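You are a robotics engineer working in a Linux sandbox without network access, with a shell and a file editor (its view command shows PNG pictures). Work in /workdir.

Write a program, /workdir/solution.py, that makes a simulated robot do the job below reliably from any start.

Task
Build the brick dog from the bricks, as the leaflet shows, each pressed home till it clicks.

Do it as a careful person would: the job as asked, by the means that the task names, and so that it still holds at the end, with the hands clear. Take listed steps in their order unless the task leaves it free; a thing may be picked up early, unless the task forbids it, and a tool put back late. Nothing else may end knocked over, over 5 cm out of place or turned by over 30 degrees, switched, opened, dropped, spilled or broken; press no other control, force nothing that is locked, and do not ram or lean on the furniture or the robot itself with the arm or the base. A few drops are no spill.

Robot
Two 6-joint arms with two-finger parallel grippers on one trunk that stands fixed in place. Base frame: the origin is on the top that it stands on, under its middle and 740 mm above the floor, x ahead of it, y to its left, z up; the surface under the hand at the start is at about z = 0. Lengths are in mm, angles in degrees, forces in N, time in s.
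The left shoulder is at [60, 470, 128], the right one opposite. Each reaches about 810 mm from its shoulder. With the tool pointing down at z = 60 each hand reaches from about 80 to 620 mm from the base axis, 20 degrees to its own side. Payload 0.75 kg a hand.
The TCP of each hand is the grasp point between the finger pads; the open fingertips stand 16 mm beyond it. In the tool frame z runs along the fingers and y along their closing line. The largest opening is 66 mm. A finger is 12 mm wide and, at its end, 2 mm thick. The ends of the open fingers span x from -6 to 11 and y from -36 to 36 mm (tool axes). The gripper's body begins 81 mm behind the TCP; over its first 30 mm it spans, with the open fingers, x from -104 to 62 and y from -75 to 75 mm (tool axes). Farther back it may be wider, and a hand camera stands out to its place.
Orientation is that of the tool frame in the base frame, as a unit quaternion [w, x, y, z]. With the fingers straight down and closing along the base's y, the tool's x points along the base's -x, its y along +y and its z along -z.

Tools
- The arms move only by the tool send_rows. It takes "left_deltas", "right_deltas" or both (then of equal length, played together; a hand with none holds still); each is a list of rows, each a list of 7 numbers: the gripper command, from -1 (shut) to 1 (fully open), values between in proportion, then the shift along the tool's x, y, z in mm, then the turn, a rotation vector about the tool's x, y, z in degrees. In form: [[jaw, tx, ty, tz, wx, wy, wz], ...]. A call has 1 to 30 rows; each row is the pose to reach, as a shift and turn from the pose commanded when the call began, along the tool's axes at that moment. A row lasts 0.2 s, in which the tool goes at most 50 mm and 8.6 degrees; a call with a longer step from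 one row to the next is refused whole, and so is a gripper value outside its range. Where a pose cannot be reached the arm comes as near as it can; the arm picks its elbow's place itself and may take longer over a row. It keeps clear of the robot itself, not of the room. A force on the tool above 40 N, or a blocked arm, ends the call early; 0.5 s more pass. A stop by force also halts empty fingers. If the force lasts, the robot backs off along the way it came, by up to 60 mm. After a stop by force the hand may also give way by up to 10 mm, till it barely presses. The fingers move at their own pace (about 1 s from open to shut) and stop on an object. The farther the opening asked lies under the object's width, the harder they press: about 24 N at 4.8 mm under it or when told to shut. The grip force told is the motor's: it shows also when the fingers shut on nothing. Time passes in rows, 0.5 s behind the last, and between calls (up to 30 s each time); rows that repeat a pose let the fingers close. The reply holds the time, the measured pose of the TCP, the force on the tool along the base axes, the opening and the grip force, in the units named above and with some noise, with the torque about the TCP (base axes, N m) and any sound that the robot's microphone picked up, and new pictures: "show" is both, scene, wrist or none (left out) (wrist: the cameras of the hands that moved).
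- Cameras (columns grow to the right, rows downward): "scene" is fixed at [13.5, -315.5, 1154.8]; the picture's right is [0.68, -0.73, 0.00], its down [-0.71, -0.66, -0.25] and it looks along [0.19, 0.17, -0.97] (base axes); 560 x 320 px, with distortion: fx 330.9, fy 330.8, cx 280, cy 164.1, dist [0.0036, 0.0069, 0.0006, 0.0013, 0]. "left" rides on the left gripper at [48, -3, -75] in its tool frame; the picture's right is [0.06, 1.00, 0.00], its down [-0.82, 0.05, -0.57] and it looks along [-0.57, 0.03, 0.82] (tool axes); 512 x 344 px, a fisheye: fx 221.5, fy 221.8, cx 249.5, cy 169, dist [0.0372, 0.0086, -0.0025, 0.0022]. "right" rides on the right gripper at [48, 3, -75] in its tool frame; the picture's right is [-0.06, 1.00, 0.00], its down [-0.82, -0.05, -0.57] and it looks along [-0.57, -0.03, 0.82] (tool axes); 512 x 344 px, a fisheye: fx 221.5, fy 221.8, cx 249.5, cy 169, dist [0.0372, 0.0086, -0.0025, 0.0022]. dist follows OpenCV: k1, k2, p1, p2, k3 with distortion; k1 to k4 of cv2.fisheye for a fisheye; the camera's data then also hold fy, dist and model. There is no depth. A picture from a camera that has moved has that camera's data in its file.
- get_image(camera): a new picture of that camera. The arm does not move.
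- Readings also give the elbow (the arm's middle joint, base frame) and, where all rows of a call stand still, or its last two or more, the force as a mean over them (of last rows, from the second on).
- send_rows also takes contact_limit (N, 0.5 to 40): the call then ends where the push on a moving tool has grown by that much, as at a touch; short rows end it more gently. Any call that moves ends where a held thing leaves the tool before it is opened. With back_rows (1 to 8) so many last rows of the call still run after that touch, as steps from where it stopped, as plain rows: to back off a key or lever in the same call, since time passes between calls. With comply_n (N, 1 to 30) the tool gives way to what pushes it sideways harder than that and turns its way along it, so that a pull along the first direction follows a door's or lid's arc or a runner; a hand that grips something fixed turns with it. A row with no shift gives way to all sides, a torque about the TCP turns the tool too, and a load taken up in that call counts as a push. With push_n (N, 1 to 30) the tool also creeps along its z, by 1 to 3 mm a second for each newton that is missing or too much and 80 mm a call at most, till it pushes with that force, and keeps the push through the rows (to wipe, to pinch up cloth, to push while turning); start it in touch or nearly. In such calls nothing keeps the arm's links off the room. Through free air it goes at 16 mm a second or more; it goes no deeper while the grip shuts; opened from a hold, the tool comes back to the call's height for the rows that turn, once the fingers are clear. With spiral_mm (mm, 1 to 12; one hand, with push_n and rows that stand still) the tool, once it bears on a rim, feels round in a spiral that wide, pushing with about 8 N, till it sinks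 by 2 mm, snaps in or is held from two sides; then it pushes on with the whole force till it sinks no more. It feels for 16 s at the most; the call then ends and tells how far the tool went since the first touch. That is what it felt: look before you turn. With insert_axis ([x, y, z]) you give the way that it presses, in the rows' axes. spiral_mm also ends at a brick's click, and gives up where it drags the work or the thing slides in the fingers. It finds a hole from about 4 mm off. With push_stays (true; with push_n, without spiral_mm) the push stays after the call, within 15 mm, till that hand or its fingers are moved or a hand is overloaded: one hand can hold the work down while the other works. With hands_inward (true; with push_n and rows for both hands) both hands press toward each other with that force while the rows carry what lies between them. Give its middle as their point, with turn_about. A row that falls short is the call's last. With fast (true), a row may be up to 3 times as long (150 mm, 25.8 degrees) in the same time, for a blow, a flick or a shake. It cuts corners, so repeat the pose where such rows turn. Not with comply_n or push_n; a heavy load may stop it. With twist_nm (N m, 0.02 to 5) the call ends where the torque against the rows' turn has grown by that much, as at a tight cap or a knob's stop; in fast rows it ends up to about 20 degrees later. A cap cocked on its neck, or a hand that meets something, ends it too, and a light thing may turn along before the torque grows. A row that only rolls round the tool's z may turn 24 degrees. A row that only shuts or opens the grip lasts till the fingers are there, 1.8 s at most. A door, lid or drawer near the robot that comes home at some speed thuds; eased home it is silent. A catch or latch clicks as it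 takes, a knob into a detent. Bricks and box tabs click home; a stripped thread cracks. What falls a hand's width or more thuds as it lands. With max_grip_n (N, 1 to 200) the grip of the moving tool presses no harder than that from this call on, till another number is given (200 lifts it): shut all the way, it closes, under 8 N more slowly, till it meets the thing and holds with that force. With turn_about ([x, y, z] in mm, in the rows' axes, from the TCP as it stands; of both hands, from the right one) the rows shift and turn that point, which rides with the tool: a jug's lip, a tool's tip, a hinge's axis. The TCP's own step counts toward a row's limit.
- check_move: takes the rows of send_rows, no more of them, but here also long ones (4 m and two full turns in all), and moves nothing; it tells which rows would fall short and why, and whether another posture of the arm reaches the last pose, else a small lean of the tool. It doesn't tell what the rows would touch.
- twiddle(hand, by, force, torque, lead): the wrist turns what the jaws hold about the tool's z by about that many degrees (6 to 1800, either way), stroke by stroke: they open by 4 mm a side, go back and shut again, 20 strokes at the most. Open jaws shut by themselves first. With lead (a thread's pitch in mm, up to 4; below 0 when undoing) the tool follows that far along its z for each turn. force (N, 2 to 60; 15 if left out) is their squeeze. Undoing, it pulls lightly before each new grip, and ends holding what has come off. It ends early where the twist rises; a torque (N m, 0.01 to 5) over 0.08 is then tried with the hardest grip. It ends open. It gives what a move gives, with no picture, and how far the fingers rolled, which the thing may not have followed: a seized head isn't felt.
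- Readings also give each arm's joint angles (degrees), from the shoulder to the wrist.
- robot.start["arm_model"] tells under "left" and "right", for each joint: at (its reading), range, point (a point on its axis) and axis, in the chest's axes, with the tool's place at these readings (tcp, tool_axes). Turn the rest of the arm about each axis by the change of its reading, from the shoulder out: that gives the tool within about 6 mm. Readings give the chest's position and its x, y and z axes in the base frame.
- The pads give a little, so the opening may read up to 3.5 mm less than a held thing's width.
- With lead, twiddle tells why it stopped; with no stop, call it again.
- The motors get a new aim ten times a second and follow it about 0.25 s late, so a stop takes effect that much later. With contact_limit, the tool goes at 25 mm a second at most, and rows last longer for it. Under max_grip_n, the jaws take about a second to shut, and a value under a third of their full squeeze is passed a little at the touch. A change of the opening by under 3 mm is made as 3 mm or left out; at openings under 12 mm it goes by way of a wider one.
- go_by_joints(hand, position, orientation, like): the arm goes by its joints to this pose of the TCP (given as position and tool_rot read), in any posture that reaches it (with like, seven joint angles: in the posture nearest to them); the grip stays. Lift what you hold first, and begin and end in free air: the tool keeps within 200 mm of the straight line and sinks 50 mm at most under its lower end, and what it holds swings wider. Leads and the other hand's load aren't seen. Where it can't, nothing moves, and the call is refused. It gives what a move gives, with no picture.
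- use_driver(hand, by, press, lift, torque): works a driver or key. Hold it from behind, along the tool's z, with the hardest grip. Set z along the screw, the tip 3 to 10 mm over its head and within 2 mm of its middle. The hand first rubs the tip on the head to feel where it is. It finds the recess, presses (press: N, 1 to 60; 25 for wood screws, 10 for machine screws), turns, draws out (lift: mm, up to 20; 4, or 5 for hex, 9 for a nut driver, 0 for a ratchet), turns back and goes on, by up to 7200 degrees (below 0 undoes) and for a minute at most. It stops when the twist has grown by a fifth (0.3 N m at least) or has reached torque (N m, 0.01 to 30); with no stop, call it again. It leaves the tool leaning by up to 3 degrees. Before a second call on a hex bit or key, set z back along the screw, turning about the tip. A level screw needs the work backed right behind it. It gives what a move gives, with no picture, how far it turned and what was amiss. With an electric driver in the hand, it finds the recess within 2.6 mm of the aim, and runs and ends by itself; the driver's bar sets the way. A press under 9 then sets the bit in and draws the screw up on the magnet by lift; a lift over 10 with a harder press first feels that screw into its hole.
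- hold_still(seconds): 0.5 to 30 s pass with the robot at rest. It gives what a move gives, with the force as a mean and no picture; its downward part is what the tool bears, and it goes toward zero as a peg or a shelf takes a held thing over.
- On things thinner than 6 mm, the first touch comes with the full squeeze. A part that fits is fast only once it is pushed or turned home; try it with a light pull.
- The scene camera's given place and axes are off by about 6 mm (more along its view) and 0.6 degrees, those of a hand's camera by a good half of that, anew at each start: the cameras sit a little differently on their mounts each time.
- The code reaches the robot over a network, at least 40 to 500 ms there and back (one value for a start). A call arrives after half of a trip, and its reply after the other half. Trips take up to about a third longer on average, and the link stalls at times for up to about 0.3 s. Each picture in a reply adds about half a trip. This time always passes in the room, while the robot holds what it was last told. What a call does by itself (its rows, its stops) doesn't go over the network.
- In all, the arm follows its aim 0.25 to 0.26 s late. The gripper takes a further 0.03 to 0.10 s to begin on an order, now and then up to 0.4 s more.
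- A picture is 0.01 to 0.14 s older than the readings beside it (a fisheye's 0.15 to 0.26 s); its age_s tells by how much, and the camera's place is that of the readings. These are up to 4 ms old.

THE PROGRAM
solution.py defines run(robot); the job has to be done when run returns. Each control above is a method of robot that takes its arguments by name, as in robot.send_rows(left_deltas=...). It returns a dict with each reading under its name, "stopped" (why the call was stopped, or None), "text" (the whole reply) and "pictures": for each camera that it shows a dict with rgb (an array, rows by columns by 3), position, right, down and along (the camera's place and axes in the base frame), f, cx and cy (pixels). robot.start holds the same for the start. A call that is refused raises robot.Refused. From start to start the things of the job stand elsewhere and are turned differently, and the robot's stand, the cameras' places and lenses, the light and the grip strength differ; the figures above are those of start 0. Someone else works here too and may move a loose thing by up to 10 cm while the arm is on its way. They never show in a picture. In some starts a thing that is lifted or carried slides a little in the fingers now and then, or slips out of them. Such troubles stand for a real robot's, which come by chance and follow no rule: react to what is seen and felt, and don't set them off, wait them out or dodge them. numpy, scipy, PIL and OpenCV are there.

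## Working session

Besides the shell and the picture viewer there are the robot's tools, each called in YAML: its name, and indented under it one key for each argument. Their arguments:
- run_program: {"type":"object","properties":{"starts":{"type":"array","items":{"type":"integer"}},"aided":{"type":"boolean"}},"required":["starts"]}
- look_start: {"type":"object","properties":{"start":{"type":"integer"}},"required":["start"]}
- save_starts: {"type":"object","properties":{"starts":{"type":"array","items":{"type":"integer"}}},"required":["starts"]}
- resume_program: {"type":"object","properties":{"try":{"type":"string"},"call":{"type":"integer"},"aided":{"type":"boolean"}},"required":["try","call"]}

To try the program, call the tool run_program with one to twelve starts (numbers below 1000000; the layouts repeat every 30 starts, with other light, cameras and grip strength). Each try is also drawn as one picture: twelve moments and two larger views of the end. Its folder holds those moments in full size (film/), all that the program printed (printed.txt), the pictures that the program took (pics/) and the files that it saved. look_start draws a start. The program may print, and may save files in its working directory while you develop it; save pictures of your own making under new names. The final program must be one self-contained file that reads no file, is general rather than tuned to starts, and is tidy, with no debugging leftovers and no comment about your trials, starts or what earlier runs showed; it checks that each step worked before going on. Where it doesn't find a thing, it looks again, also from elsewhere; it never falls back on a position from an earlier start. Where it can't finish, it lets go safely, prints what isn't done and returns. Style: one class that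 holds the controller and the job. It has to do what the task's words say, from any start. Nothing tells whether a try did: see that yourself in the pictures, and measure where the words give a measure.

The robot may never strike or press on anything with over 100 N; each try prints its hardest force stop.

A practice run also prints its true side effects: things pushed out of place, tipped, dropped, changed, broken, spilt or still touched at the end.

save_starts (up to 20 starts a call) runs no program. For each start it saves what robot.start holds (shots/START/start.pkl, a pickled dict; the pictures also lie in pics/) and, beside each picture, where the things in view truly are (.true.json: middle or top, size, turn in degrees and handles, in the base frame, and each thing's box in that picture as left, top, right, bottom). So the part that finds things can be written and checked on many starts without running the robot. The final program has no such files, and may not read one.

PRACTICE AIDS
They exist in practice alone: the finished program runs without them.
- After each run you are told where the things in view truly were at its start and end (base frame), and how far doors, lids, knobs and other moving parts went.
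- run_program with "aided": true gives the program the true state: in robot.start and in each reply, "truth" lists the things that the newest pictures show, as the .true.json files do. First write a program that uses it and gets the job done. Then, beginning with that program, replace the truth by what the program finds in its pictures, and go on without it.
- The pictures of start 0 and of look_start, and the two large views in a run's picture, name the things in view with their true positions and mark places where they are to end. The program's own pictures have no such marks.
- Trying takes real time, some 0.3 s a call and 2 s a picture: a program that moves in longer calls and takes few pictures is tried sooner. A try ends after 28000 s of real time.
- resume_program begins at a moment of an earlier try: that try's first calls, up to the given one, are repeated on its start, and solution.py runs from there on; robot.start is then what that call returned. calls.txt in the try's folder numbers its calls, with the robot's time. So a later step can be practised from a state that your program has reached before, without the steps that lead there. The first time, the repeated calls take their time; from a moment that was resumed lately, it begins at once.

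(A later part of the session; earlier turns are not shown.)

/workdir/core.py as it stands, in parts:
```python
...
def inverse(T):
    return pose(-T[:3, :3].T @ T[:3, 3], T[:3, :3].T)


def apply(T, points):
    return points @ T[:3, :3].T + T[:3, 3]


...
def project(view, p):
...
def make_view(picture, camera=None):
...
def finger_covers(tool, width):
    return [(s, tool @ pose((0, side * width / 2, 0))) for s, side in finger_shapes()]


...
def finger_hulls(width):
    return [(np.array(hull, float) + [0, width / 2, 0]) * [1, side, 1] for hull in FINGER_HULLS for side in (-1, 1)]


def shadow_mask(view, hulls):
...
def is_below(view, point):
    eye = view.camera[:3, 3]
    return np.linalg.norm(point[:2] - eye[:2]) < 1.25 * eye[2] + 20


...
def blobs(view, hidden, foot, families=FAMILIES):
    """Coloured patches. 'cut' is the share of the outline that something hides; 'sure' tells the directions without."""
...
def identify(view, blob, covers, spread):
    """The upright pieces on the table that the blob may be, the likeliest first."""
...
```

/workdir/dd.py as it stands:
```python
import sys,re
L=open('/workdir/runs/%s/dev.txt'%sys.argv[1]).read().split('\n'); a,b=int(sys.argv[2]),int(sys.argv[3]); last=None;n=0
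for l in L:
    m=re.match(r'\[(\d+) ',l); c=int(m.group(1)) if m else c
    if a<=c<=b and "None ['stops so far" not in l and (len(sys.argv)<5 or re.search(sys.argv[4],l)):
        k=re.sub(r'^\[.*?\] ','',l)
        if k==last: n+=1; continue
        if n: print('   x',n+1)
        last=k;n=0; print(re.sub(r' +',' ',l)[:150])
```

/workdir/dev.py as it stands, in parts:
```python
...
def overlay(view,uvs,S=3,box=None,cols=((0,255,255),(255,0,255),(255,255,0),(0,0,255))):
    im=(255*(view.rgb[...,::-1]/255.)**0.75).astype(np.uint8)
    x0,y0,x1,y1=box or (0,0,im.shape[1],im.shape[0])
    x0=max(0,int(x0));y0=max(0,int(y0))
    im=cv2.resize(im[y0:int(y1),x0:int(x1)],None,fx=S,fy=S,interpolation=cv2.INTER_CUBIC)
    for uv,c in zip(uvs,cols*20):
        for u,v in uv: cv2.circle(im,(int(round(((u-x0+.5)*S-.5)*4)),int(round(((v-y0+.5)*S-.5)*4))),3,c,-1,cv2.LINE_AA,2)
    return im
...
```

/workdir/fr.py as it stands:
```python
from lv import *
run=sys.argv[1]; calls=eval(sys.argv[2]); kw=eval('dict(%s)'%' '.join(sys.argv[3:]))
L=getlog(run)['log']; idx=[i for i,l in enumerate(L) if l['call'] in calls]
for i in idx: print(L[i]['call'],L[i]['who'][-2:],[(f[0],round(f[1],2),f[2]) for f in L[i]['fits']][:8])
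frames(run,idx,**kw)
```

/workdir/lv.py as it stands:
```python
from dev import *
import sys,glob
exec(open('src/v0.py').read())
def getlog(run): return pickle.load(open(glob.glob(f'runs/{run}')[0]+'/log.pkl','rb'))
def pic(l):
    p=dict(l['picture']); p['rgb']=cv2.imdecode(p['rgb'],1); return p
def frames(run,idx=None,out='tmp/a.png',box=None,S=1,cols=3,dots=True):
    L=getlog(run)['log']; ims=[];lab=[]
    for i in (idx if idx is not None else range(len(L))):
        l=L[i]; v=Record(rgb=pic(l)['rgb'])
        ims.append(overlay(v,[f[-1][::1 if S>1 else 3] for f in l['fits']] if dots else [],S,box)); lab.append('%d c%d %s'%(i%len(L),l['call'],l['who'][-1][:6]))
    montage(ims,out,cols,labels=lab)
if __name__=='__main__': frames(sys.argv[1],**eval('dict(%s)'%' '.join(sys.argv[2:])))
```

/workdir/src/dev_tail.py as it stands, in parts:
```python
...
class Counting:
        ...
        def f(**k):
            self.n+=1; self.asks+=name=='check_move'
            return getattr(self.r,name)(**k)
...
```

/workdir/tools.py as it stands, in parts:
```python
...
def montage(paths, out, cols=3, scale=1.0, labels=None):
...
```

View /workdir/runs/027_start10/film.png

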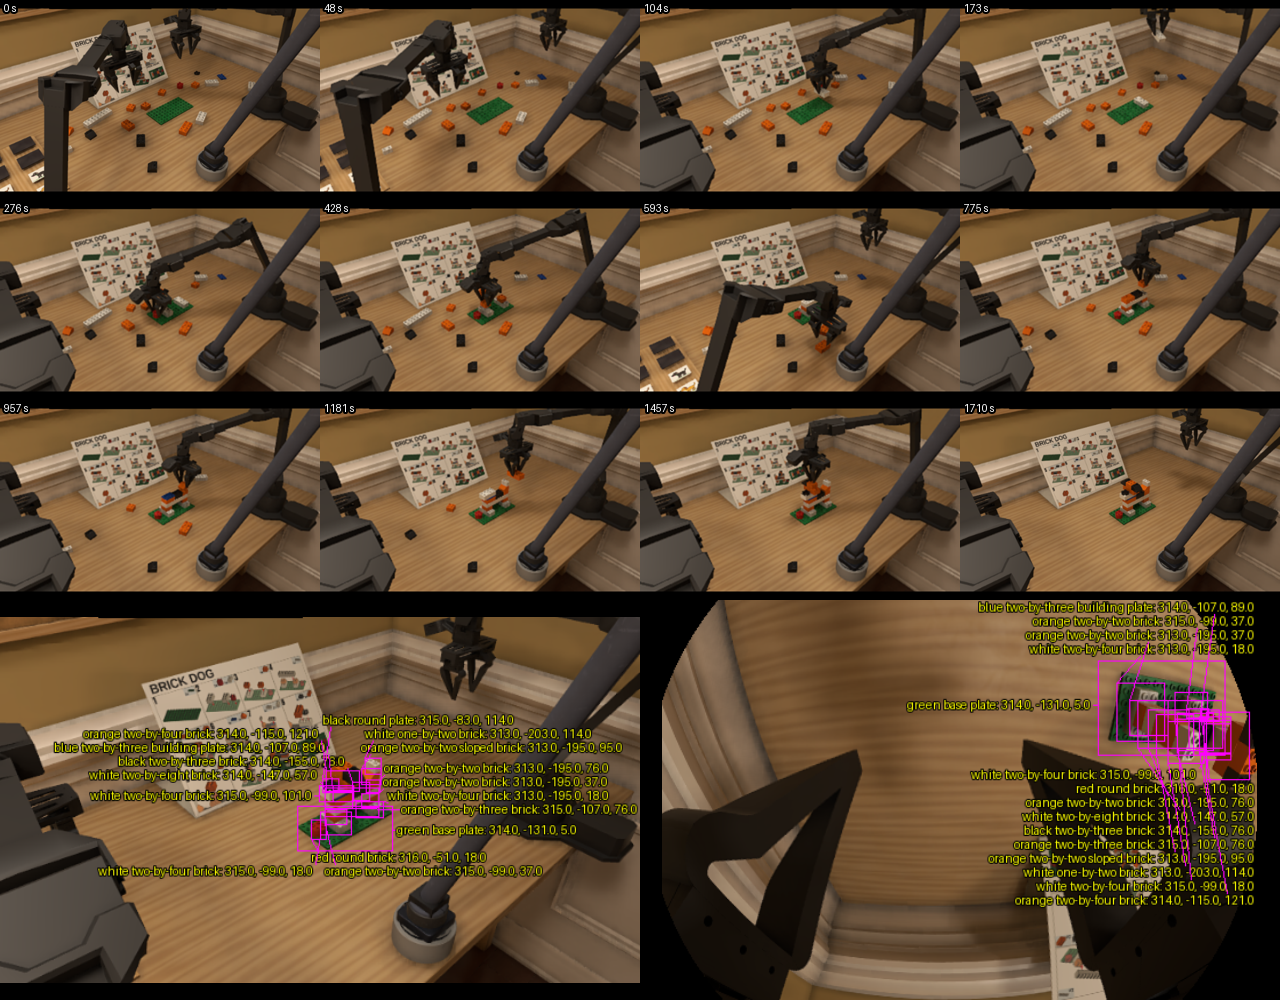

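```bash
cd /workdir && tail -32 runs/027_start10/dev.txt | cut -c1-230; echo; tail -12 runs/027_start2/dev.txt | cut -c1-230; echo; grep -n -B3 -A8 "no way to grasp" runs/027_start7/dev.txt | head -30 | cut -c1-200; grep -c . runs/027_start7/calls.txt; sed -n '1370,1374p' runs/027_start7/calls.txt | cut -c1-400; cat mock.py
```

```text
[698 1574] look at [352.54 445.03] 105
[699 1577] look at [ 283.91 -750.64] 105
[699 1577] look at [ 383.43 -751.04] 105
[699 1577] look at [ 169.04 -751.4 ] 105
[699 1577] look at [ 547.2  -739.19] 105
[699 1577] look at [  76.27 -742.07] 105
[699 1577] look at [272.24 546.72] 105
[700 1583] look at [346.35 544.92] 105
[701 1585] look at [278.34 446.66] 105
[702 1589] look at [352.54 445.03] 105
[703 1592] look at [ 283.91 -750.64] 105
[703 1592] look at [ 383.43 -751.04] 105
[703 1592] look at [ 169.04 -751.4 ] 105
[703 1592] look at [740.18 338.4 ] 105
[703 1592] look at [ 547.2  -739.19] 105
[703 1592] SETBACK the black slope stands nowhere on the table
[703 1592] look at [ 315.36 -134.53] 170
[706 1608]   fallen? None
[706 1608] look at [ 315.36 -134.53] 170
[707 1613]   fallen? None
[707 1613] look at [ 315.36 -134.53] 170
[710 1627]   fallen? None
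[710 1627] look at [ 290. -180.] 170
[712 1635]   fallen? None
[712 1635] look at [290.   0.] 170
[713 1640]   fallen? (array([137.45, 129.47,  17.34]), array([ 0.07,  0.78, -0.62, 23.5 ]), 0.88, np.float64(5.5))
[713 1640] look at [137.45 129.47] 102
[715 1650]   fallen? (array([130.72, 137.64,   8.88]), array([-0.  , -0.01,  1.  , -0.73]), 0.73, np.float64(6.0))
[715 1650] plan black slope [132.48 139.37  47.41] right cost 2.5/1.8 (0, 0, -16, 0) 
[731 1696]   lying aside 0.48 above 5.52 [ 0.45  0.17  5.49 -0.06  0.2   0.02] F 1.8 n 1 m 0.54 0.56
[736 1700]   press 5/2.0 6/2.8 4/4.6 9/6.3 click 6/6.4
[738 1703] DONE 17 black slope pushes 0 pops 0 asks 24

[604 1444] look at [355.54 592.55] 105
[605 1447] look at [554.44 279.82] 105
[607 1455] plan black slope [ 548.57  275.62 -143.79] left cost 0.3/0.0 (0, 0, 0, 0) 
[614 1472]   grip 0.60 188 [ 0.01  0.12 -1.31 -0.04 -0.02  0.07]
[623 1498]   lying aside 1.44 above 4.55 [ 1.41  0.18  4.54 -0.23  0.07  0.16] F -1.3 n 3 m 0.55 0.49
[630 1518]   lying aside 2.35 above 5.64 [ 1.98 -1.21  5.63 -0.25  0.05  0.16] F -0.1 n 5 m 0.55 0.50
[635 1532]   lying aside 1.44 above 4.63 [ 0.69 -1.2   4.64  0.14 -0.04  0.3 ] F -0.6 n 3 m 0.52 0.47
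[640 1546]   lying aside 1.19 above 4.85 [ 1.15 -0.27  4.84 -0.1   0.09 -0.1 ] F -0.6 n 3 m 0.51 0.49
[645 1560]   lying aside 1.00 above 3.78 [ 0.83  0.54  3.79  0.12 -0.04  0.16] F -1.6 n 3 m 0.53 0.47
[653 1568]   reply ['heard: click', 'stopped in row 1 (left hand): the force on the tool passed its limit at 40 N (the readings are from after the stop); the commanded pose is now the measured one']
[654 1569]   press 3/0.1 4/0.7 9/0.7 12/0.8 12/1.2 14/1.2 20/1.3 -2/5.3 click -2/5.3
[656 1573] DONE 17 black slope pushes 0 pops 0 asks 12

135-[607 1385]   reply ["right hand out of reach, approached as far as the arm can: row 3 (row 3: the arm would meet the robot's body; short by 18.0 mm and 0.0 degrees)"]
136-[607 1385] SETBACK a move was stopped
137-[718 1387] look at [ 196.64 -462.71] 140
138:[722 1414] SETBACK there is no way to grasp the orange 2x2
139-[848 1414] look at [ 196.62 -462.7 ] 140
140:[850 1442] SETBACK there is no way to grasp the orange 2x2
141-[976 1442] look at [ 196.63 -462.69] 140
142:[978 1468] SETBACK there is no way to grasp the orange 2x2
143-[1104 1468] look at [ 196.62 -462.7 ] 140
144:[1106 1496] SETBACK there is no way to grasp the orange 2x2
145-[1232 1496] look at [ 196.62 -462.69] 140
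146:[1236 1531] SETBACK there is no way to grasp the orange 2x2
147-[1362 1531] look at [ 196.62 -462.69] 140
148:[1364 1560] SETBACK there is no way to grasp the orange 2x2
149-[1491 1562] look at [ 196.62 -462.69] 140
150:[1493 1589] SETBACK there is no way to grasp the orange 2x2
151-[1619 1589] look at [ 196.62 -462.68] 140
152:[1621 1616] SETBACK there is no way to grasp the orange 2x2
153-[1747 1616] look at [ 196.62 -462.68] 140
154:[1749 1643] SETBACK there is no way to grasp the orange 2x2
155-[1875 1643] look at [ 196.62 -462.69] 140
156:[1877 1670] SETBACK there is no way to grasp the orange 2x2
157-[2003 1670] look at [ 196.61 -462.7 ] 140
158:[2005 1698] SETBACK there is no way to grasp the orange 2x2
159-[2131 1698] look at [ 196.61 -462.69] 140
160:[2135 1735] SETBACK there is no way to grasp the orange 2x2
161-[2261 1735] look at [ 196.61 -462.69] 140
162:[2263 1763] SETBACK there is no way to grasp the orange 2x2
163-[2390 1766] look at [ 196.61 -462.69] 140
164:[2392 1792] SETBACK there is no way to grasp the orange 2x2
4318
1370 1563.5 s check_move
1371 1563.7 s check_move
1372 1563.8 s check_move
1373 1564.0 s check_move
1374 1564.3 s check_move
"""kinematic mock: planner logic only"""
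from dev import *
from core import *
import sys,traceback
from multiprocessing import Pool
class Refused(Exception): pass
class Mock(BrickDog):
    def __init__(self,i,seed):
        self.out=[]; self.rng=np.random.default_rng(seed*100+i); self.seed=seed; self.calls=0; self.worst=(99,''); self.asks=0; self.puts=0
        super().__init__(Record(start=load(i),Refused=Refused))
        for k,c,y in truth(i):
            if k=='base': self.dog=self.new_thing('base',flat(c[0],c[1],0,y))
            else: self.add(k,flat(c[0],c[1],0,y))
        x,y0,y1=pickle.load(open('/workdir/tmp/feet.pkl','rb'))[i%30]; m=max(0,420-(y1-y0))/2; self.feet=[(x,y0-m,y1+m)]
        for need in [s.kind for s in self.steps]:
            if sum(t.kind==need for t in self.loose)<sum(s.kind==need for s in self.steps):
                t=self.add(need,flat(300,-100,0,0)); self.shove(t,260,18)
        if seed:
            for t in self.rng.choice(len(self.loose),4): self.shove(self.loose[t],100,5)
            if seed>1: self.shove(self.dog,100,5)
        for a in self.arms: self.state[a.slots]=self.rng.normal(0,ARM_SPREAD*.6); a.exact=True
        self.dog_seen=True
    def add(self,k,P):
        t=self.new_thing(k,P); t.known=True; t.detail=1; self.loose.append(t); return t
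    def shove(self,t,r,gap):
        P=self.place_of(t)
        for _ in range(300):
            Q=pose((*self.rng.uniform(-r,r,2)*.75,0))@P@flat(0,0,0,self.rng.uniform(-30,30))
            S=[b for o in self.loose+[self.dog] if o is not t for b in self.solids_of(o)]+self.fixtures()[1:]
            d=min(np.linalg.norm((Q[:3,3]-a.chain.shoulder)[:2]) for a in self.arms)
            if distances(S,apply(Q,brick_points(t.kind))).min()>gap and Q[0,3]>60 and 135<d<(560 if t is self.dog else 620): self.set_place(t,Q); return
    def say(self,*a): self.out.append(' '.join(map(str,a)))
    def report(self,t): self.say('SETBACK',len(self.dog.parts)-1,t)
    def play(self,arm,path,show=False):
        self.calls+=1; who=[f.name for f in traceback.extract_stack()[-4:-1]]
        if 'go' in who:
            S,P=self.obstacles(),self.load_points(arm)
            c=min(distances(S,apply(self.tool(arm,q-resting_lead(arm.chain,q)),P)).min() for q in path)
            if c<self.worst[0]: self.worst=(round(float(c),1),len(self.dog.parts)-1)
        arm.command=path[-1].copy(); arm.parked=False
        arm.q=arm.command-resting_lead(arm.chain,arm.command,-1)
        if arm.jaw>-.99: arm.width=(arm.jaw+1)*33
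        elif not arm.held: arm.width=self.way.width-1
        return True
    def plan_pick(self,things,step=None):
        p=super().plan_pick(things,step); self.way=p.way; return p
    def allowed(self,arm,T,heights=(0,)):
        inward=(arm.chain.shoulder-T[:3,3])*[1,1,0]; r=np.linalg.norm(inward)
        if r>=215: return True
        self.asks+=1; u=inward/r
        return r>147+35*abs(T[:3,1]@u)+25*(T[:3,0]@u<-.5)+45*(T[:3,2]@u)*-1
    def look(self,arm): return None
    def scan(self,arm):
        for t in self.loose: t.fresh=True
        self.dog_seen=True
    def sight(self,*a): return True
    def spot_dog(self,*a): self.dog.seen=self.place_of(self.dog); return True
    def check_grip(self,arm,view):
        if self.seed and self.rng.random()<.1: arm.grip=turned_about(arm.grip,TIP-3*UP,turn(y=self.rng.normal(0,3)))
    def touch_down(self,arm,target,beside):
        goal,start=(self.joints_for(arm,T,arm.q) for T in (target,beside))
        if goal is None or start is None: raise Setback('the site is out of reach')
        self.play(arm,[goal+resting_lead(arm.chain,goal,-1)])
    def press(self,arm,above,first,most,gently=False):
        if most>30 or self.rng.random()<.6:
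            if most<30 or self.rng.random()<.7: self.joints+=1; self.sounds+=1
            if gently and self.rng.random()<.5: self.joints-=1; self.pops+=1
        else: self.play(arm,[arm.command+[0,.0,0,0,0,0]])
        return 28
    def standing(self,arm,step): self.spot_dog(); return Record(aside=0,above=0)
    def take_stock(self,arm,site,looseness=1):
        l=super().take_stock(arm,site); l.above=min(l.above,3); return l
    def put_down(self,arm,step): self.puts+=1; super().put_down(arm,step)
    def hunt(self): f=self.fallen; self.fallen=None; self.say('HUNT',f.kind); self.add(f.kind,flat(*f.point,0))
    def find_dog(self,arms=None): self.dog_seen=True
    def work(self):
        try: self.build(); self.clear_away()
        except Exception as e: self.say('FAILED',traceback.format_exc()[-600:] if not isinstance(e,Defeat) else e)
def one(a):
    t=time.process_time(); J=Mock(*a); J.work(); o=[]
    for l in J.out:
        if o and o[-1][0]==l: o[-1][1]+=1
        else: o.append([l,1])
    return '%s puts %d asks %d worst %s cpu %.0f %s'%(a,J.puts,J.asks,J.worst,time.process_time()-t,'; '.join('%s x%d'%tuple(x) for x in o)[-700:])
if __name__=='__main__':
    for o in Pool(2).imap(one,[(i,s) for s in eval(sys.argv[2]) for i in eval(sys.argv[1])]): print(o,flush=True)
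```

```bash
cd /workdir && sed -n 125,137p runs/027_start7/dev.txt | cut -c1-230; echo; grep -n "pop\|SURV\|SETB\|TOP\|put down\|rejected\|moved\|gone" runs/027_start10/dev.txt | cut -c1-230; echo; python dd.py 027_start10 590 700 | cut -c1-200 | head -70; grep -c "look at" runs/027_*/dev.txt
```

```text
[557 1294] plan black round [ 281.24 -526.38   16.57] right cost 0.1/0.0 (0, 0, 0, 0) 
[575 1350]   grip 0.44 123 [-0.22  0.1   0.34 -0.09  0.07 -0.27]
[575 1350]   lying aside 1.11 above 0.59 [ 1.05 -0.17  0.59 -0.23  0.45  0.28] F 8.5 n 5 m 0.44 0.59
[579 1354]   press 13/0.4 8/2.0 11/2.8 1/2.8
[580 1354]   grip 0.40 133 [ 0.17 -0.05 -0.29  0.09 -0.02  0.6 ]
[580 1354]   lying aside 1.02 above -1.96 [ 0.85 -0.4  -1.96 -0.48  0.62 -0.41] F 0.7 n 5 m 0.40 0.59
[583 1360] TOP PRESS 14 standing [ 0.51 -0.19 -1.67 -1.18  0.61 -0.3 ]
[588 1369]   press 8/0.2 click -1/-0.1
[589 1371] DONE 14 black round pushes 1 pops 0 asks 24
[605 1371] plan orange 2x2 [ 196.64 -462.76  -18.89] right cost 7.2/7.1 (90, 0, 32, 0) 
[607 1385]   reply ["right hand out of reach, approached as far as the arm can: row 3 (row 3: the arm would meet the robot's body; short by 18.0 mm and 0.0 degrees)"]
[607 1385] SETBACK a move was stopped
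[718 1387] look at [ 196.64 -462.71] 140

1:[25 70] SURVEYED known 17 unknown 12 foot [ 542. -771.  812.]
3:[28 81]   gone white 2x4 [ 343.65 -434.28   55.88] False
7:[56 143] DONE 0 white 2x4 pushes 0 pops 0 asks 0
18:[122 241] DONE 1 white 2x4 pushes 0 pops 0 asks 24
28:[163 327] TOP PRESS 2 standing [ 0.19 -0.16 -0.47  0.08 -0.14 -0.11]
31:[180 356] DONE 2 red round pushes 1 pops 0 asks 24
35:[202 402] DONE 3 orange 2x2 pushes 0 pops 0 asks 24
39:[222 444] DONE 4 orange 2x2 pushes 0 pops 0 asks 24
41:[230 466] put down white 2x8 
47:[266 550] DONE 5 white 2x8 pushes 0 pops 0 asks 24
49:[274 573] put down orange 2x3 
55:[304 646] DONE 6 orange 2x3 pushes 0 pops 0 asks 24
58:[313 675] SETBACK the fingers do not get down beside the black 2x3
62:[343 748] DONE 7 black 2x3 pushes 0 pops 0 asks 24
66:[370 810] DONE 8 orange 2x2 pushes 0 pops 0 asks 24
70:[391 856] DONE 9 blue plate pushes 0 pops 0 asks 24
72:[399 879] put down orange slope 
78:[436 967] DONE 10 orange slope pushes 0 pops 0 asks 24
88:[479 1059] DONE 11 white 2x4 pushes 0 pops 0 asks 24
91:[489 1087] put down white 1x2 
97:[521 1158] DONE 12 white 1x2 pushes 0 pops 0 asks 24
102:[548 1221] DONE 13 orange 2x4 pushes 0 pops 0 asks 24
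106:[571 1274] DONE 14 black round pushes 0 pops 0 asks 24
110:[592 1323] DONE 15 orange 2x2 pushes 0 pops 0 asks 24
114:[601 1347] put down black slope 
120:[635 1432]   reply ['heard: pop']
121:[635 1432]   press -1/-0.0 0/0.1 4/0.9 3/1.7 11/2.2 click -1/2.4 pop
122:[638 1439] TOP PRESS 15 standing [ 0.54 -0.14 -0.51 -0.29 -1.03 -0.18]
125:[657 1468] TOP PRESS 16 standing [ 0.06 -0.09 -0.02 -0.42  0.33 -0.16]
127:[673 1498] DONE 16 black slope pushes 2 pops 1 asks 24
132:[698 1574] SURVEYED known 1 unknown 21 foot [ 539. -733.  858.]
148:[703 1592] SETBACK the black slope stands nowhere on the table
164:[738 1703] DONE 17 black slope pushes 0 pops 0 asks 24

[590 1320] press 5/0.5 8/2.0 15/3.3 click -5/3.1
[592 1323] DONE 15 orange 2x2 pushes 0 pops 0 asks 24
[592 1323] look at [418.22 211.86] 105
[594 1330] plan black slope [ 406.23 215.18 -170.87] left cost 0.0/0.0 (180, 0, 0, 0) 
[601 1347] grip 0.52 171 [ 0.65 0.09 -1.21 0.19 -1.7 -0.05]
[601 1347] put down black slope 
[602 1352] grip 0.49 171 [ 0.18 0.05 -0.04 -0.21 1.42 -0.08]
[606 1363] settle False 3 [ 0.62 2.1 -3.96 0.47 -0.04 0.28]
[608 1366] at [155.79 -6.73 54.5 ]
[608 1366] plan black slope [149.41 -2.28 89.72] right cost 0.0/0.0 (0, 0, 0, 0) 
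[629 1426] lying aside 0.57 above 1.24 [ 0.5 -0.24 1.14 -0.3 0.71 -0.16] F 2.0 n 5 m 0.55 0.60
[635 1432] reply ['heard: pop']
[635 1432] press -1/-0.0 0/0.1 4/0.9 3/1.7 11/2.2 click -1/2.4 pop
[638 1439] TOP PRESS 15 standing [ 0.54 -0.14 -0.51 -0.29 -1.03 -0.18]
[652 1462] reply ['stopped in row 1 (right hand): the force on the tool passed its limit at 45 N (the readings are from after the stop); the commanded
[653 1463] press 10/0.1 13/0.1 22/0.1 25/0.1 27/0.1 29/0.1 34/0.1 -1/0.1 -2/-1.4
[657 1468] TOP PRESS 16 standing [ 0.06 -0.09 -0.02 -0.42 0.33 -0.16]
[672 1496] press 8/0.0 19/-0.0 23/-0.0 24/-0.0 30/0.1 39/0.1 1/-0.0
[673 1498] DONE 16 black slope pushes 2 pops 1 asks 24
[673 1498] look at [278.34 446.66] 105
[675 1505] look at [740.18 338.4 ] 105
[675 1505] look at [411.16 561.34] 105
[676 1508] look at [522.89 537.73] 105
[698 1574] SURVEYED known 1 unknown 21 foot [ 539. -733. 858.]
[698 1574] look at [352.54 445.03] 105
[699 1577] look at [ 283.91 -750.64] 105
[699 1577] look at [ 383.43 -751.04] 105
[699 1577] look at [ 169.04 -751.4 ] 105
[699 1577] look at [ 547.2 -739.19] 105
[699 1577] look at [ 76.27 -742.07] 105
[699 1577] look at [272.24 546.72] 105
[700 1583] look at [346.35 544.92] 105
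runs/027_start10/dev.txt:26
runs/027_start2/dev.txt:6
runs/027_start7/dev.txt:53
runs/027_start8/dev.txt:3
```

```bash
cd /workdir && export OMP_NUM_THREADS=1 OPENBLAS_NUM_THREADS=1; grep -n "click\|pop" runs/027_start10/dev.txt | grep -v DONE | cut -c1-330 | awk '{print substr($0,1,14), substr($0,length($0)-60)}'; python - <<'E'
from lv import *
d=getlog('027_start10')
for t in d['loose']: print(t)
E
python fr.py 027_start10 "(629,638,657)" "S=2"
```

```text
6:[54 140]   p  9/0.4 13/0.5 17/0.6 24/0.8 28/1.1 28/1.2 30/3.5 click -0/3.6
17:[120 238]      press 6/0.1 12/0.3 17/0.5 22/0.6 28/0.8 29/3.5 click 0/3.6
34:[200 398]   34:[200 398]   press 7/0.4 11/0.5 14/3.6 click -2/3.7
38:[220 440]   38:[220 440]   press 7/1.4 11/1.8 14/4.5 23/4.5 click -2/4.6
46:[264 547]     press 5/0.2 10/0.6 15/1.5 20/1.6 19/3.6 25/4.5 click -1/4.5
54:[302 643]   54:[302 643]   press 8/1.7 14/1.9 13/5.1 click 2/5.1
61:[341 745]   1 745]   press 5/1.5 10/1.8 17/2.3 17/4.5 27/5.0 click -1/5.0
65:[368 807]      press 5/0.9 8/1.4 10/3.8 19/3.9 24/4.0 27/4.2 click -0/4.2
69:[389 853]   69:[389 853]   press 5/0.7 13/0.9 18/1.6 17/4.2 click -1/4.3
77:[434 964]   4 964]   press 6/0.8 12/1.1 14/2.4 19/3.9 20/3.9 click -4/3.6
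87:[477 1056]  7 1056]   press 3/1.7 9/2.4 16/2.6 20/5.1 25/5.2 click -2/5.2
96:[519 1155]    press 8/0.2 10/3.2 15/3.2 20/3.3 24/3.3 30/3.7 click -3/3.7
101:[546 1218] 01:[546 1218]   press 5/1.2 10/2.3 13/4.5 19/5.3 click -4/5.2
105:[569 1271] 05:[569 1271]   press 3/-0.0 11/0.3 11/0.4 14/3.5 click 2/3.6
109:[590 1320] 109:[590 1320]   press 5/0.5 8/2.0 15/3.3 click -5/3.1
120:[635 1432] 120:[635 1432]   reply ['heard: pop']
121:[635 1432] 32]   press -1/-0.0 0/0.1 4/0.9 3/1.7 11/2.2 click -1/2.4 pop
163:[736 1700] 163:[736 1700]   press 5/2.0 6/2.8 4/4.6 9/6.3 click 6/6.4
('white 1x2', False, [278.3, 446.7, 0.0], np.float64(1.31), {})
('white 1x2', False, [352.5, 445.0, 0.0], np.float64(1.31), {})
('orange 2x2', False, [-62.7, 384.0, 0.0], 0.0, {})
('white 1x2', False, [517.9, 432.2, 0.0], np.float64(0.85), {})
('white 1x2', False, [431.0, 431.8, 0.0], np.float64(1.09), {})
('white 1x2', False, [522.9, 537.7, 0.0], np.float64(0.83), {})
('white 1x2', False, [436.7, 520.7, 0.0], np.float64(0.58), {})
('white 1x2', False, [272.2, 546.7, 0.0], np.float64(1.29), {})
('white 1x2', False, [373.9, 655.5, 0.0], np.float64(1.11), {})
('white 1x2', False, [346.4, 544.9, 0.0], np.float64(1.29), {})
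('white 1x2', False, [411.2, 561.3, 0.0], 0.0, {})
('orange 2x2', False, [-65.4, -58.0, 0.0], 0.0, {})
('white 1x2', False, [740.2, 338.4, 0.0], 0.0, {})
('orange 2x2', False, [-50.4, -154.7, 0.0], 0.0, {})
('orange 2x2', False, [394.5, 706.8, 0.0], np.float64(0.96), {})
('orange 2x2', False, [307.0, 706.2, 0.0], np.float64(0.92), {})
('white 1x2', False, [283.9, -750.6, 0.0], 0.0, {})
('white 1x2', False, [383.4, -751.0, 0.0], 0.0, {})
('white 1x2', False, [169.0, -751.4, 0.0], 0.0, {})
('white 1x2', False, [76.3, -742.1, 0.0], 0.0, {})
('white 1x2', False, [547.2, -739.2, 0.0], 0.0, {})
('orange 2x2', False, [345.5, 544.0, 0.0], np.float64(1.29), {})
('white 1x2', False, [-35.4, -231.2, 0.0], 0.0, {})
('orange 2x2', False, [-68.5, 108.0, 0.0], 0.0, {})
629 ['take_stock', 'take_stock'] [('held', 0.55, 150), ('base', 0.6, 2078)]
638 ['standing', 'standing'] [('base', 0.55, 1793)]
657 ['standing', 'standing'] [('base', 0.55, 1838)]
```

View /workdir/tmp/a.png

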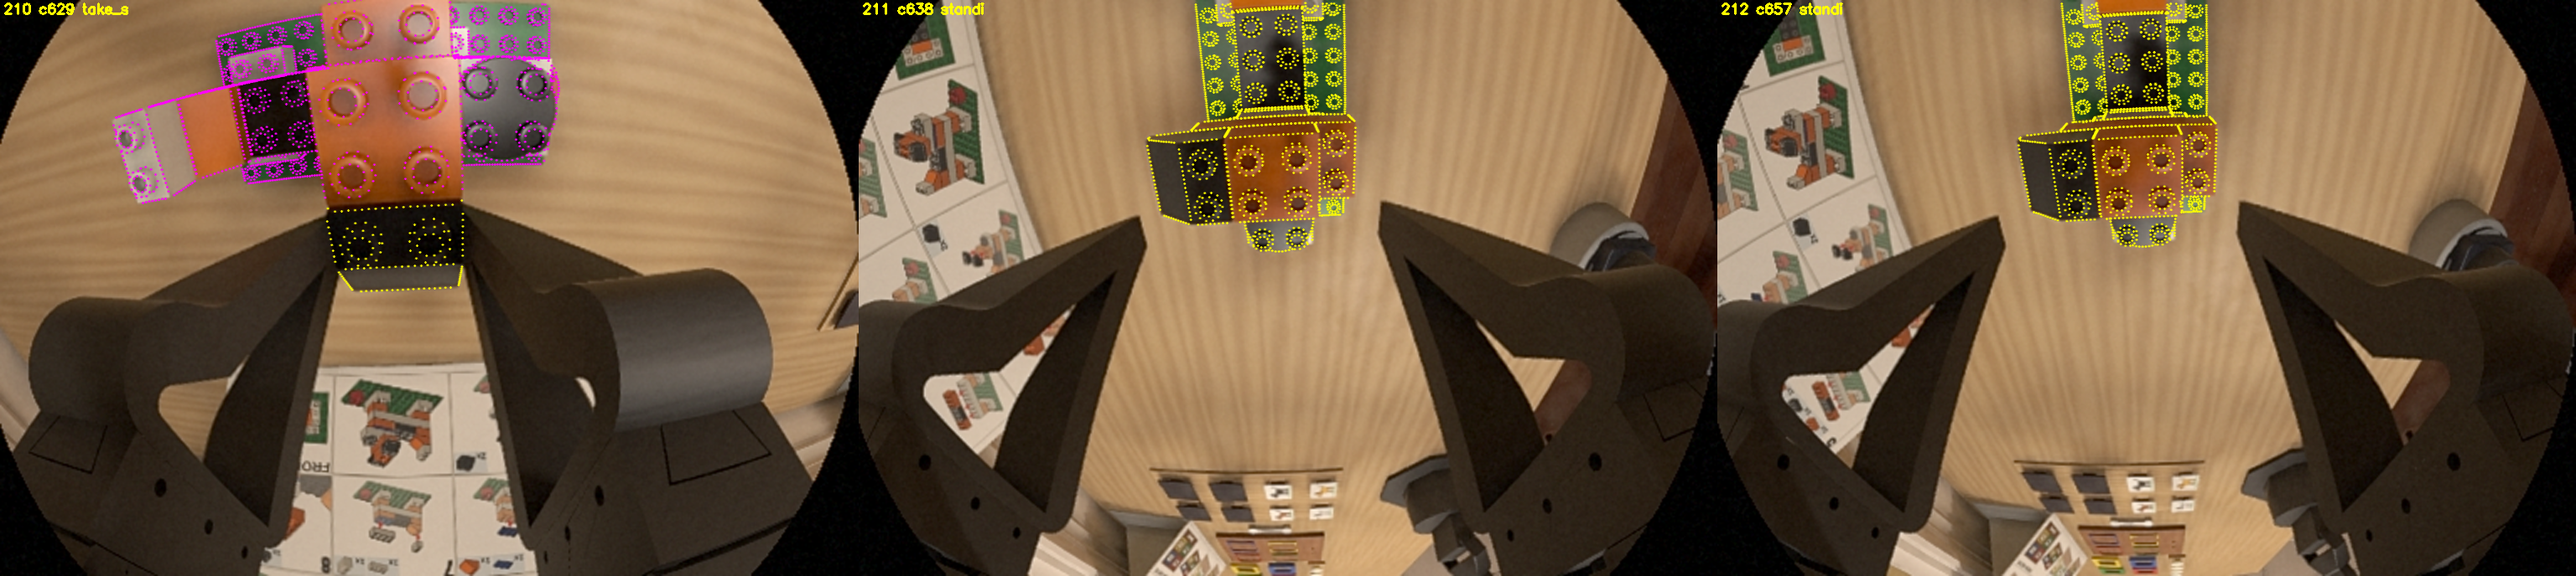

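```bash
cd /workdir && export OMP_NUM_THREADS=1 OPENBLAS_NUM_THREADS=1; cat > z4.py <<'E'
from lv import *
from core import *
L=getlog('027_start10')['log']; P=np.array([132.,139,10]); ims=[]
for i,l in enumerate(L):
    if 'scan' not in l['who'] or l['call']>716: continue
    v=make_view(pic(l),l['camera'])
    if not is_below(v,P): continue
    uv=project(v,apply(inverse(v.camera),P))
    hid=shadow_mask(v,[apply(l['tool'],h) for h in finger_hulls(l['width'])])
    if not(0<uv[0]<511 and 0<uv[1]<343): continue
    near=[(f[0],round(f[1],2)) for f in l['fits'] if f[0]!='base' and np.linalg.norm((v.camera@f[3])[:3,3]-P)<30]
    out=[]
    for b in blobs(v,hid,l['foot']):
        if np.linalg.norm(b.centre-uv)<20:
            gs=identify(v,b,finger_covers(l['tool'],l['width']),(5,5,2,1,1,5)); out=[round(b.cut,2),{k:round(m,1) for k,m in b.misfits.items()},[(g.kind,round(g.fit.match,2),round(g.score,1)) for g in gs[:3]]]
    print(l['call'],uv.round(),hid[int(uv[1]),int(uv[0])],near,str(out).replace('np.float64',''))
    x,y=np.clip(uv,40,[470,300]).astype(int); ims.append(overlay(v,[],3,(x-40,y-40,x+40,y+40)))
montage(ims,'tmp/a.png',6)
E
python z4.py
```

```text
7 [416.  29.] 0 [] [(0.0), {'white 2x8': (23.9), 'white 2x4': (10.7), 'black 2x3': (8.5), 'white 1x2': (2.7), 'black slope': (4.5), 'black round': (3.1)}, []]
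8 [404.  83.] 0 [] [(0.0), {'white 2x8': (23.0), 'white 2x4': (9.9), 'black 2x3': (7.9), 'black slope': (4.4), 'black round': (3.4), 'white 1x2': (2.1)}, []]
20 [272.  21.] 0 [('black slope', 0.47)] [(0.0), {'white 2x8': (24.1), 'white 2x4': (9.4), 'black 2x3': (6.3), 'black slope': (2.4), 'white 1x2': (2.5), 'black round': (1.1)}, [('black slope', 0.46, (2.5))]]
21 [268.  83.] 0 [('black slope', 0.45)] [(0.0), {'white 2x8': (24.4), 'white 2x4': (9.5), 'black 2x3': (6.5), 'black slope': (2.6), 'white 1x2': (2.1), 'black round': (1.2)}, [('black slope', 0.44, (2.1))]]
22 [119.  81.] 0 [] [(0.0), {'white 2x8': (23.2), 'white 2x4': (9.9), 'black 2x3': (7.3), 'black slope': (2.7), 'white 1x2': (1.7), 'black round': (1.0)}, []]
23 [108.  24.] 0 [] [(0.0), {'white 2x8': (23.1), 'white 2x4': (9.6), 'black 2x3': (7.0), 'black slope': (2.7), 'white 1x2': (2.1), 'black round': (1.0)}, []]
242 [252. 212.] 0 [('white 1x2', 0.57)] [(0.0), {'white 2x8': (22.6), 'white 2x4': (9.6), 'black 2x3': (7.2), 'white 1x2': (1.4), 'black slope': (3.3), 'black round': (2.3)}, [('white 1x2', 0.58, (4.0))]]
243 [251. 234.] 0 [('white 1x2', 0.6)] [(0.0), {'white 2x8': (21.9), 'white 2x4': (9.7), 'black 2x3': (7.4), 'black slope': (3.3), 'white 1x2': (1.8), 'black round': (2.4)}, [('white 1x2', 0.61, (3.9))]]
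285 [250. 214.] 0 [('white 1x2', 0.59)] [(0.0), {'white 2x8': (23.3), 'white 2x4': (10.5), 'black 2x3': (8.0), 'black slope': (3.7), 'white 1x2': (1.9), 'black round': (1.9)}, [('white 1x2', 0.6, (3.7))]]
286 [250. 232.] 0 [('white 1x2', 0.6)] [(0.0), {'white 2x8': (22.3), 'white 2x4': (9.9), 'black 2x3': (7.6), 'black slope': (3.2), 'white 1x2': (1.5), 'black round': (2.0)}, [('white 1x2', 0.6, (4.0))]]
316 [287. 173.] 0 [] [(0.0), {'white 2x8': (21.0), 'white 2x4': (9.0), 'black 2x3': (6.8), 'black slope': (3.2), 'white 1x2': (2.4), 'black round': (2.3)}, [('black slope', 0.72, (5.3)), ('black slope', 0.54, (3.1))]]
401 [422. 146.] 1 [] [(0.42), {'white 2x8': (7.0), 'white 2x4': (4.6), 'black 2x3': (4.3), 'black slope': (2.3), 'white 1x2': (1.5), 'black round': (1.3)}, [('white 1x2', 0.78, (2.5))]]
411 [399.  99.] 0 [] [(0.07), {'white 2x8': (22.7), 'white 2x4': (9.9), 'black 2x3': (7.1), 'black slope': (2.3), 'black round': (1.7), 'white 1x2': (1.3)}, [('black slope', 0.76, (5.5)), ('white 1x2', 0.7, (5.2))]]
412 [418. 107.] 0 [] [(0.16), {'white 2x8': (18.8), 'white 2x4': (8.7), 'black 2x3': (6.5), 'black slope': (2.1), 'white 1x2': (1.4), 'black round': (1.7)}, [('white 1x2', 0.78, (5.1)), ('black slope', 0.79, (4.7))]]
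480 [238.  64.] 0 [('black slope', 0.79)] [(0.0), {'white 2x8': (24.7), 'white 2x4': (9.3), 'black 2x3': (6.2), 'white 1x2': (1.3), 'black slope': (2.6), 'black round': (2.7)}, [('black slope', 0.79, (5.8))]]
501 [251. 215.] 0 [] [(0.0), {'white 2x8': (22.8), 'white 2x4': (10.1), 'black 2x3': (7.7), 'white 1x2': (1.7), 'black slope': (3.4), 'black round': (2.1)}, [('white 1x2', 0.59, (3.8))]]
502 [252. 230.] 0 [('white 1x2', 0.62)] [(0.0), {'white 2x8': (22.1), 'white 2x4': (9.7), 'black 2x3': (7.4), 'white 1x2': (1.4), 'black slope': (3.2), 'black round': (2.1)}, [('white 1x2', 0.62, (4.2))]]
612 [268. 220.] 0 [('white 1x2', 0.58)] [(0.0), {'white 2x8': (22.5), 'white 2x4': (9.5), 'black 2x3': (7.1), 'black slope': (3.3), 'black round': (2.8), 'white 1x2': (1.7)}, [('white 1x2', 0.56, (3.5))]]
613 [271. 233.] 0 [('white 1x2', 0.58)] [(0.0), {'white 2x8': (21.8), 'white 2x4': (9.2), 'black 2x3': (7.0), 'black slope': (3.3), 'black round': (3.5), 'white 1x2': (1.8)}, [('white 1x2', 0.59, (3.6))]]
680 [416.  29.] 0 [] [(0.0), {'white 2x8': (23.7), 'white 2x4': (10.5), 'black 2x3': (8.3), 'white 1x2': (2.5), 'black slope': (4.3), 'black round': (2.8)}, []]
681 [405.  85.] 0 [] [(0.0), {'white 2x8': (23.4), 'white 2x4': (10.2), 'black 2x3': (8.1), 'white 1x2': (2.0), 'black slope': (4.4), 'black round': (3.1)}, []]
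693 [274.  19.] 0 [] [(0.0), {'white 2x8': (24.0), 'white 2x4': (9.4), 'black 2x3': (6.3), 'black slope': (2.4), 'white 1x2': (2.7), 'black round': (1.1)}, [('black slope', 0.42, (2.0))]]
694 [269.  83.] 0 [] [(0.0), {'white 2x8': (24.5), 'white 2x4': (9.8), 'black 2x3': (6.8), 'black slope': (2.9), 'white 1x2': (2.2), 'black round': (0.8)}, []]
695 [118.  83.] 0 [] [(0.0), {'white 2x8': (23.2), 'white 2x4': (9.9), 'black 2x3': (7.4), 'black slope': (2.8), 'white 1x2': (1.7), 'black round': (0.9)}, []]
696 [108.  24.] 0 [] [(0.0), {'white 2x8': (23.1), 'white 2x4': (9.6), 'black 2x3': (7.0), 'black slope': (2.5), 'white 1x2': (1.9), 'black round': (1.0)}, []]
707 [119. 203.] 1 [] []
713 [407. 117.] 1 [('FALLEN', 0.88)] [(0.43), {'white 2x8': (5.9), 'white 2x4': (3.5), 'black 2x3': (3.3), 'black slope': (2.1), 'black round': (2.2), 'white 1x2': (1.2)}, [('white 1x2', 0.77, (4.1)), ('black slope', 0.75, (3.6)), ('black slope', 0.75, (3.2))]]
715 [247.  68.] 0 [('black slope', 0.75), ('FALLEN', 0.73)] [(0.0), {'white 2x8': (23.9), 'white 2x4': (8.7), 'black 2x3': (5.1), 'white 1x2': (3.4), 'black round': (2.7), 'black slope': (1.1)}, [('black slope', 0.73, (5.5)), ('black slope', 0.5, (3.3)), ('black slope', 0.47, (2.9))]]
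```

View /workdir/tmp/a.png

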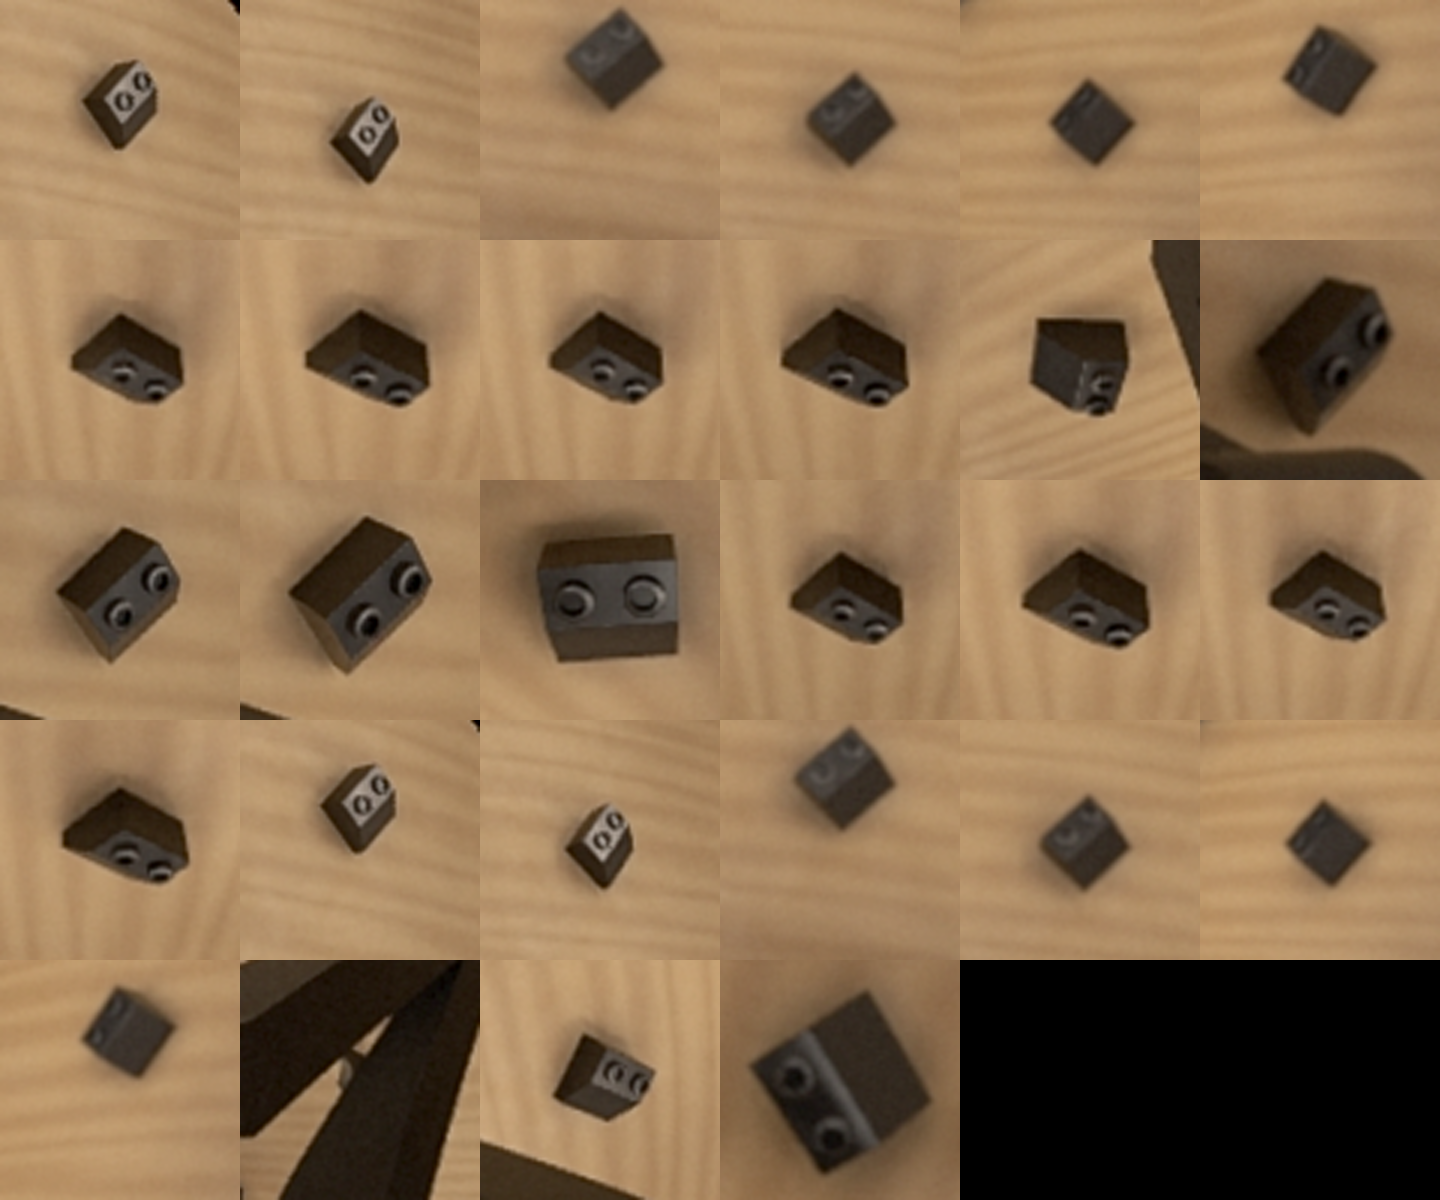

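```bash
cd /workdir && export OMP_NUM_THREADS=1 OPENBLAS_NUM_THREADS=1; cat > z5.py <<'E'
from lv import *
import core
from core import *
L=getlog('027_start10')['log']; P=np.array([132.,139,10]); ims=[]
pal=np.array([(200,160,110),(0,200,0),(255,255,255),(255,120,0),(255,0,0),(0,0,255),(0,0,0)])
for l in L:
    if l['call'] not in (7,20,23,242,316,411): continue
    v=make_view(pic(l),l['camera']); uv=project(v,apply(inverse(v.camera),P))
    x,y=np.clip(uv,40,[470,300]).astype(int); ims.append(overlay(v,[],3,(x-40,y-40,x+40,y+40)))
    ims.append(overlay(Record(rgb=(np.stack(v.colour,-1)@pal).clip(0,255).astype(np.uint8)),[],3,(x-40,y-40,x+40,y+40)))
    print(l['call'],v.rgb[int(uv[1])-6:int(uv[1])+7:3,int(uv[0])].tolist(),v.rgb[y+30,x+30])
montage(ims,'tmp/a.png',6)
E
python z5.py
```

```text
7 [[46, 33, 17], [87, 73, 58], [149, 135, 122], [77, 68, 60], [46, 38, 31]] [153 114  74]
20 [[50, 43, 39], [55, 48, 42], [58, 51, 47], [47, 42, 35], [34, 28, 21]] [147 110  74]
23 [[30, 25, 21], [41, 35, 33], [42, 34, 31], [38, 30, 25], [39, 31, 26]] [151 113  74]
242 [[24, 14, 6], [41, 35, 29], [32, 23, 18], [94, 87, 82], [10, 4, 1]] [160 120  77]
316 [[26, 16, 7], [27, 18, 8], [31, 24, 18], [34, 28, 22], [67, 61, 55]] [169 127  82]
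411 [[52, 46, 43], [47, 43, 39], [34, 28, 23], [44, 39, 35], [21, 20, 18]] [150 112  72]
```

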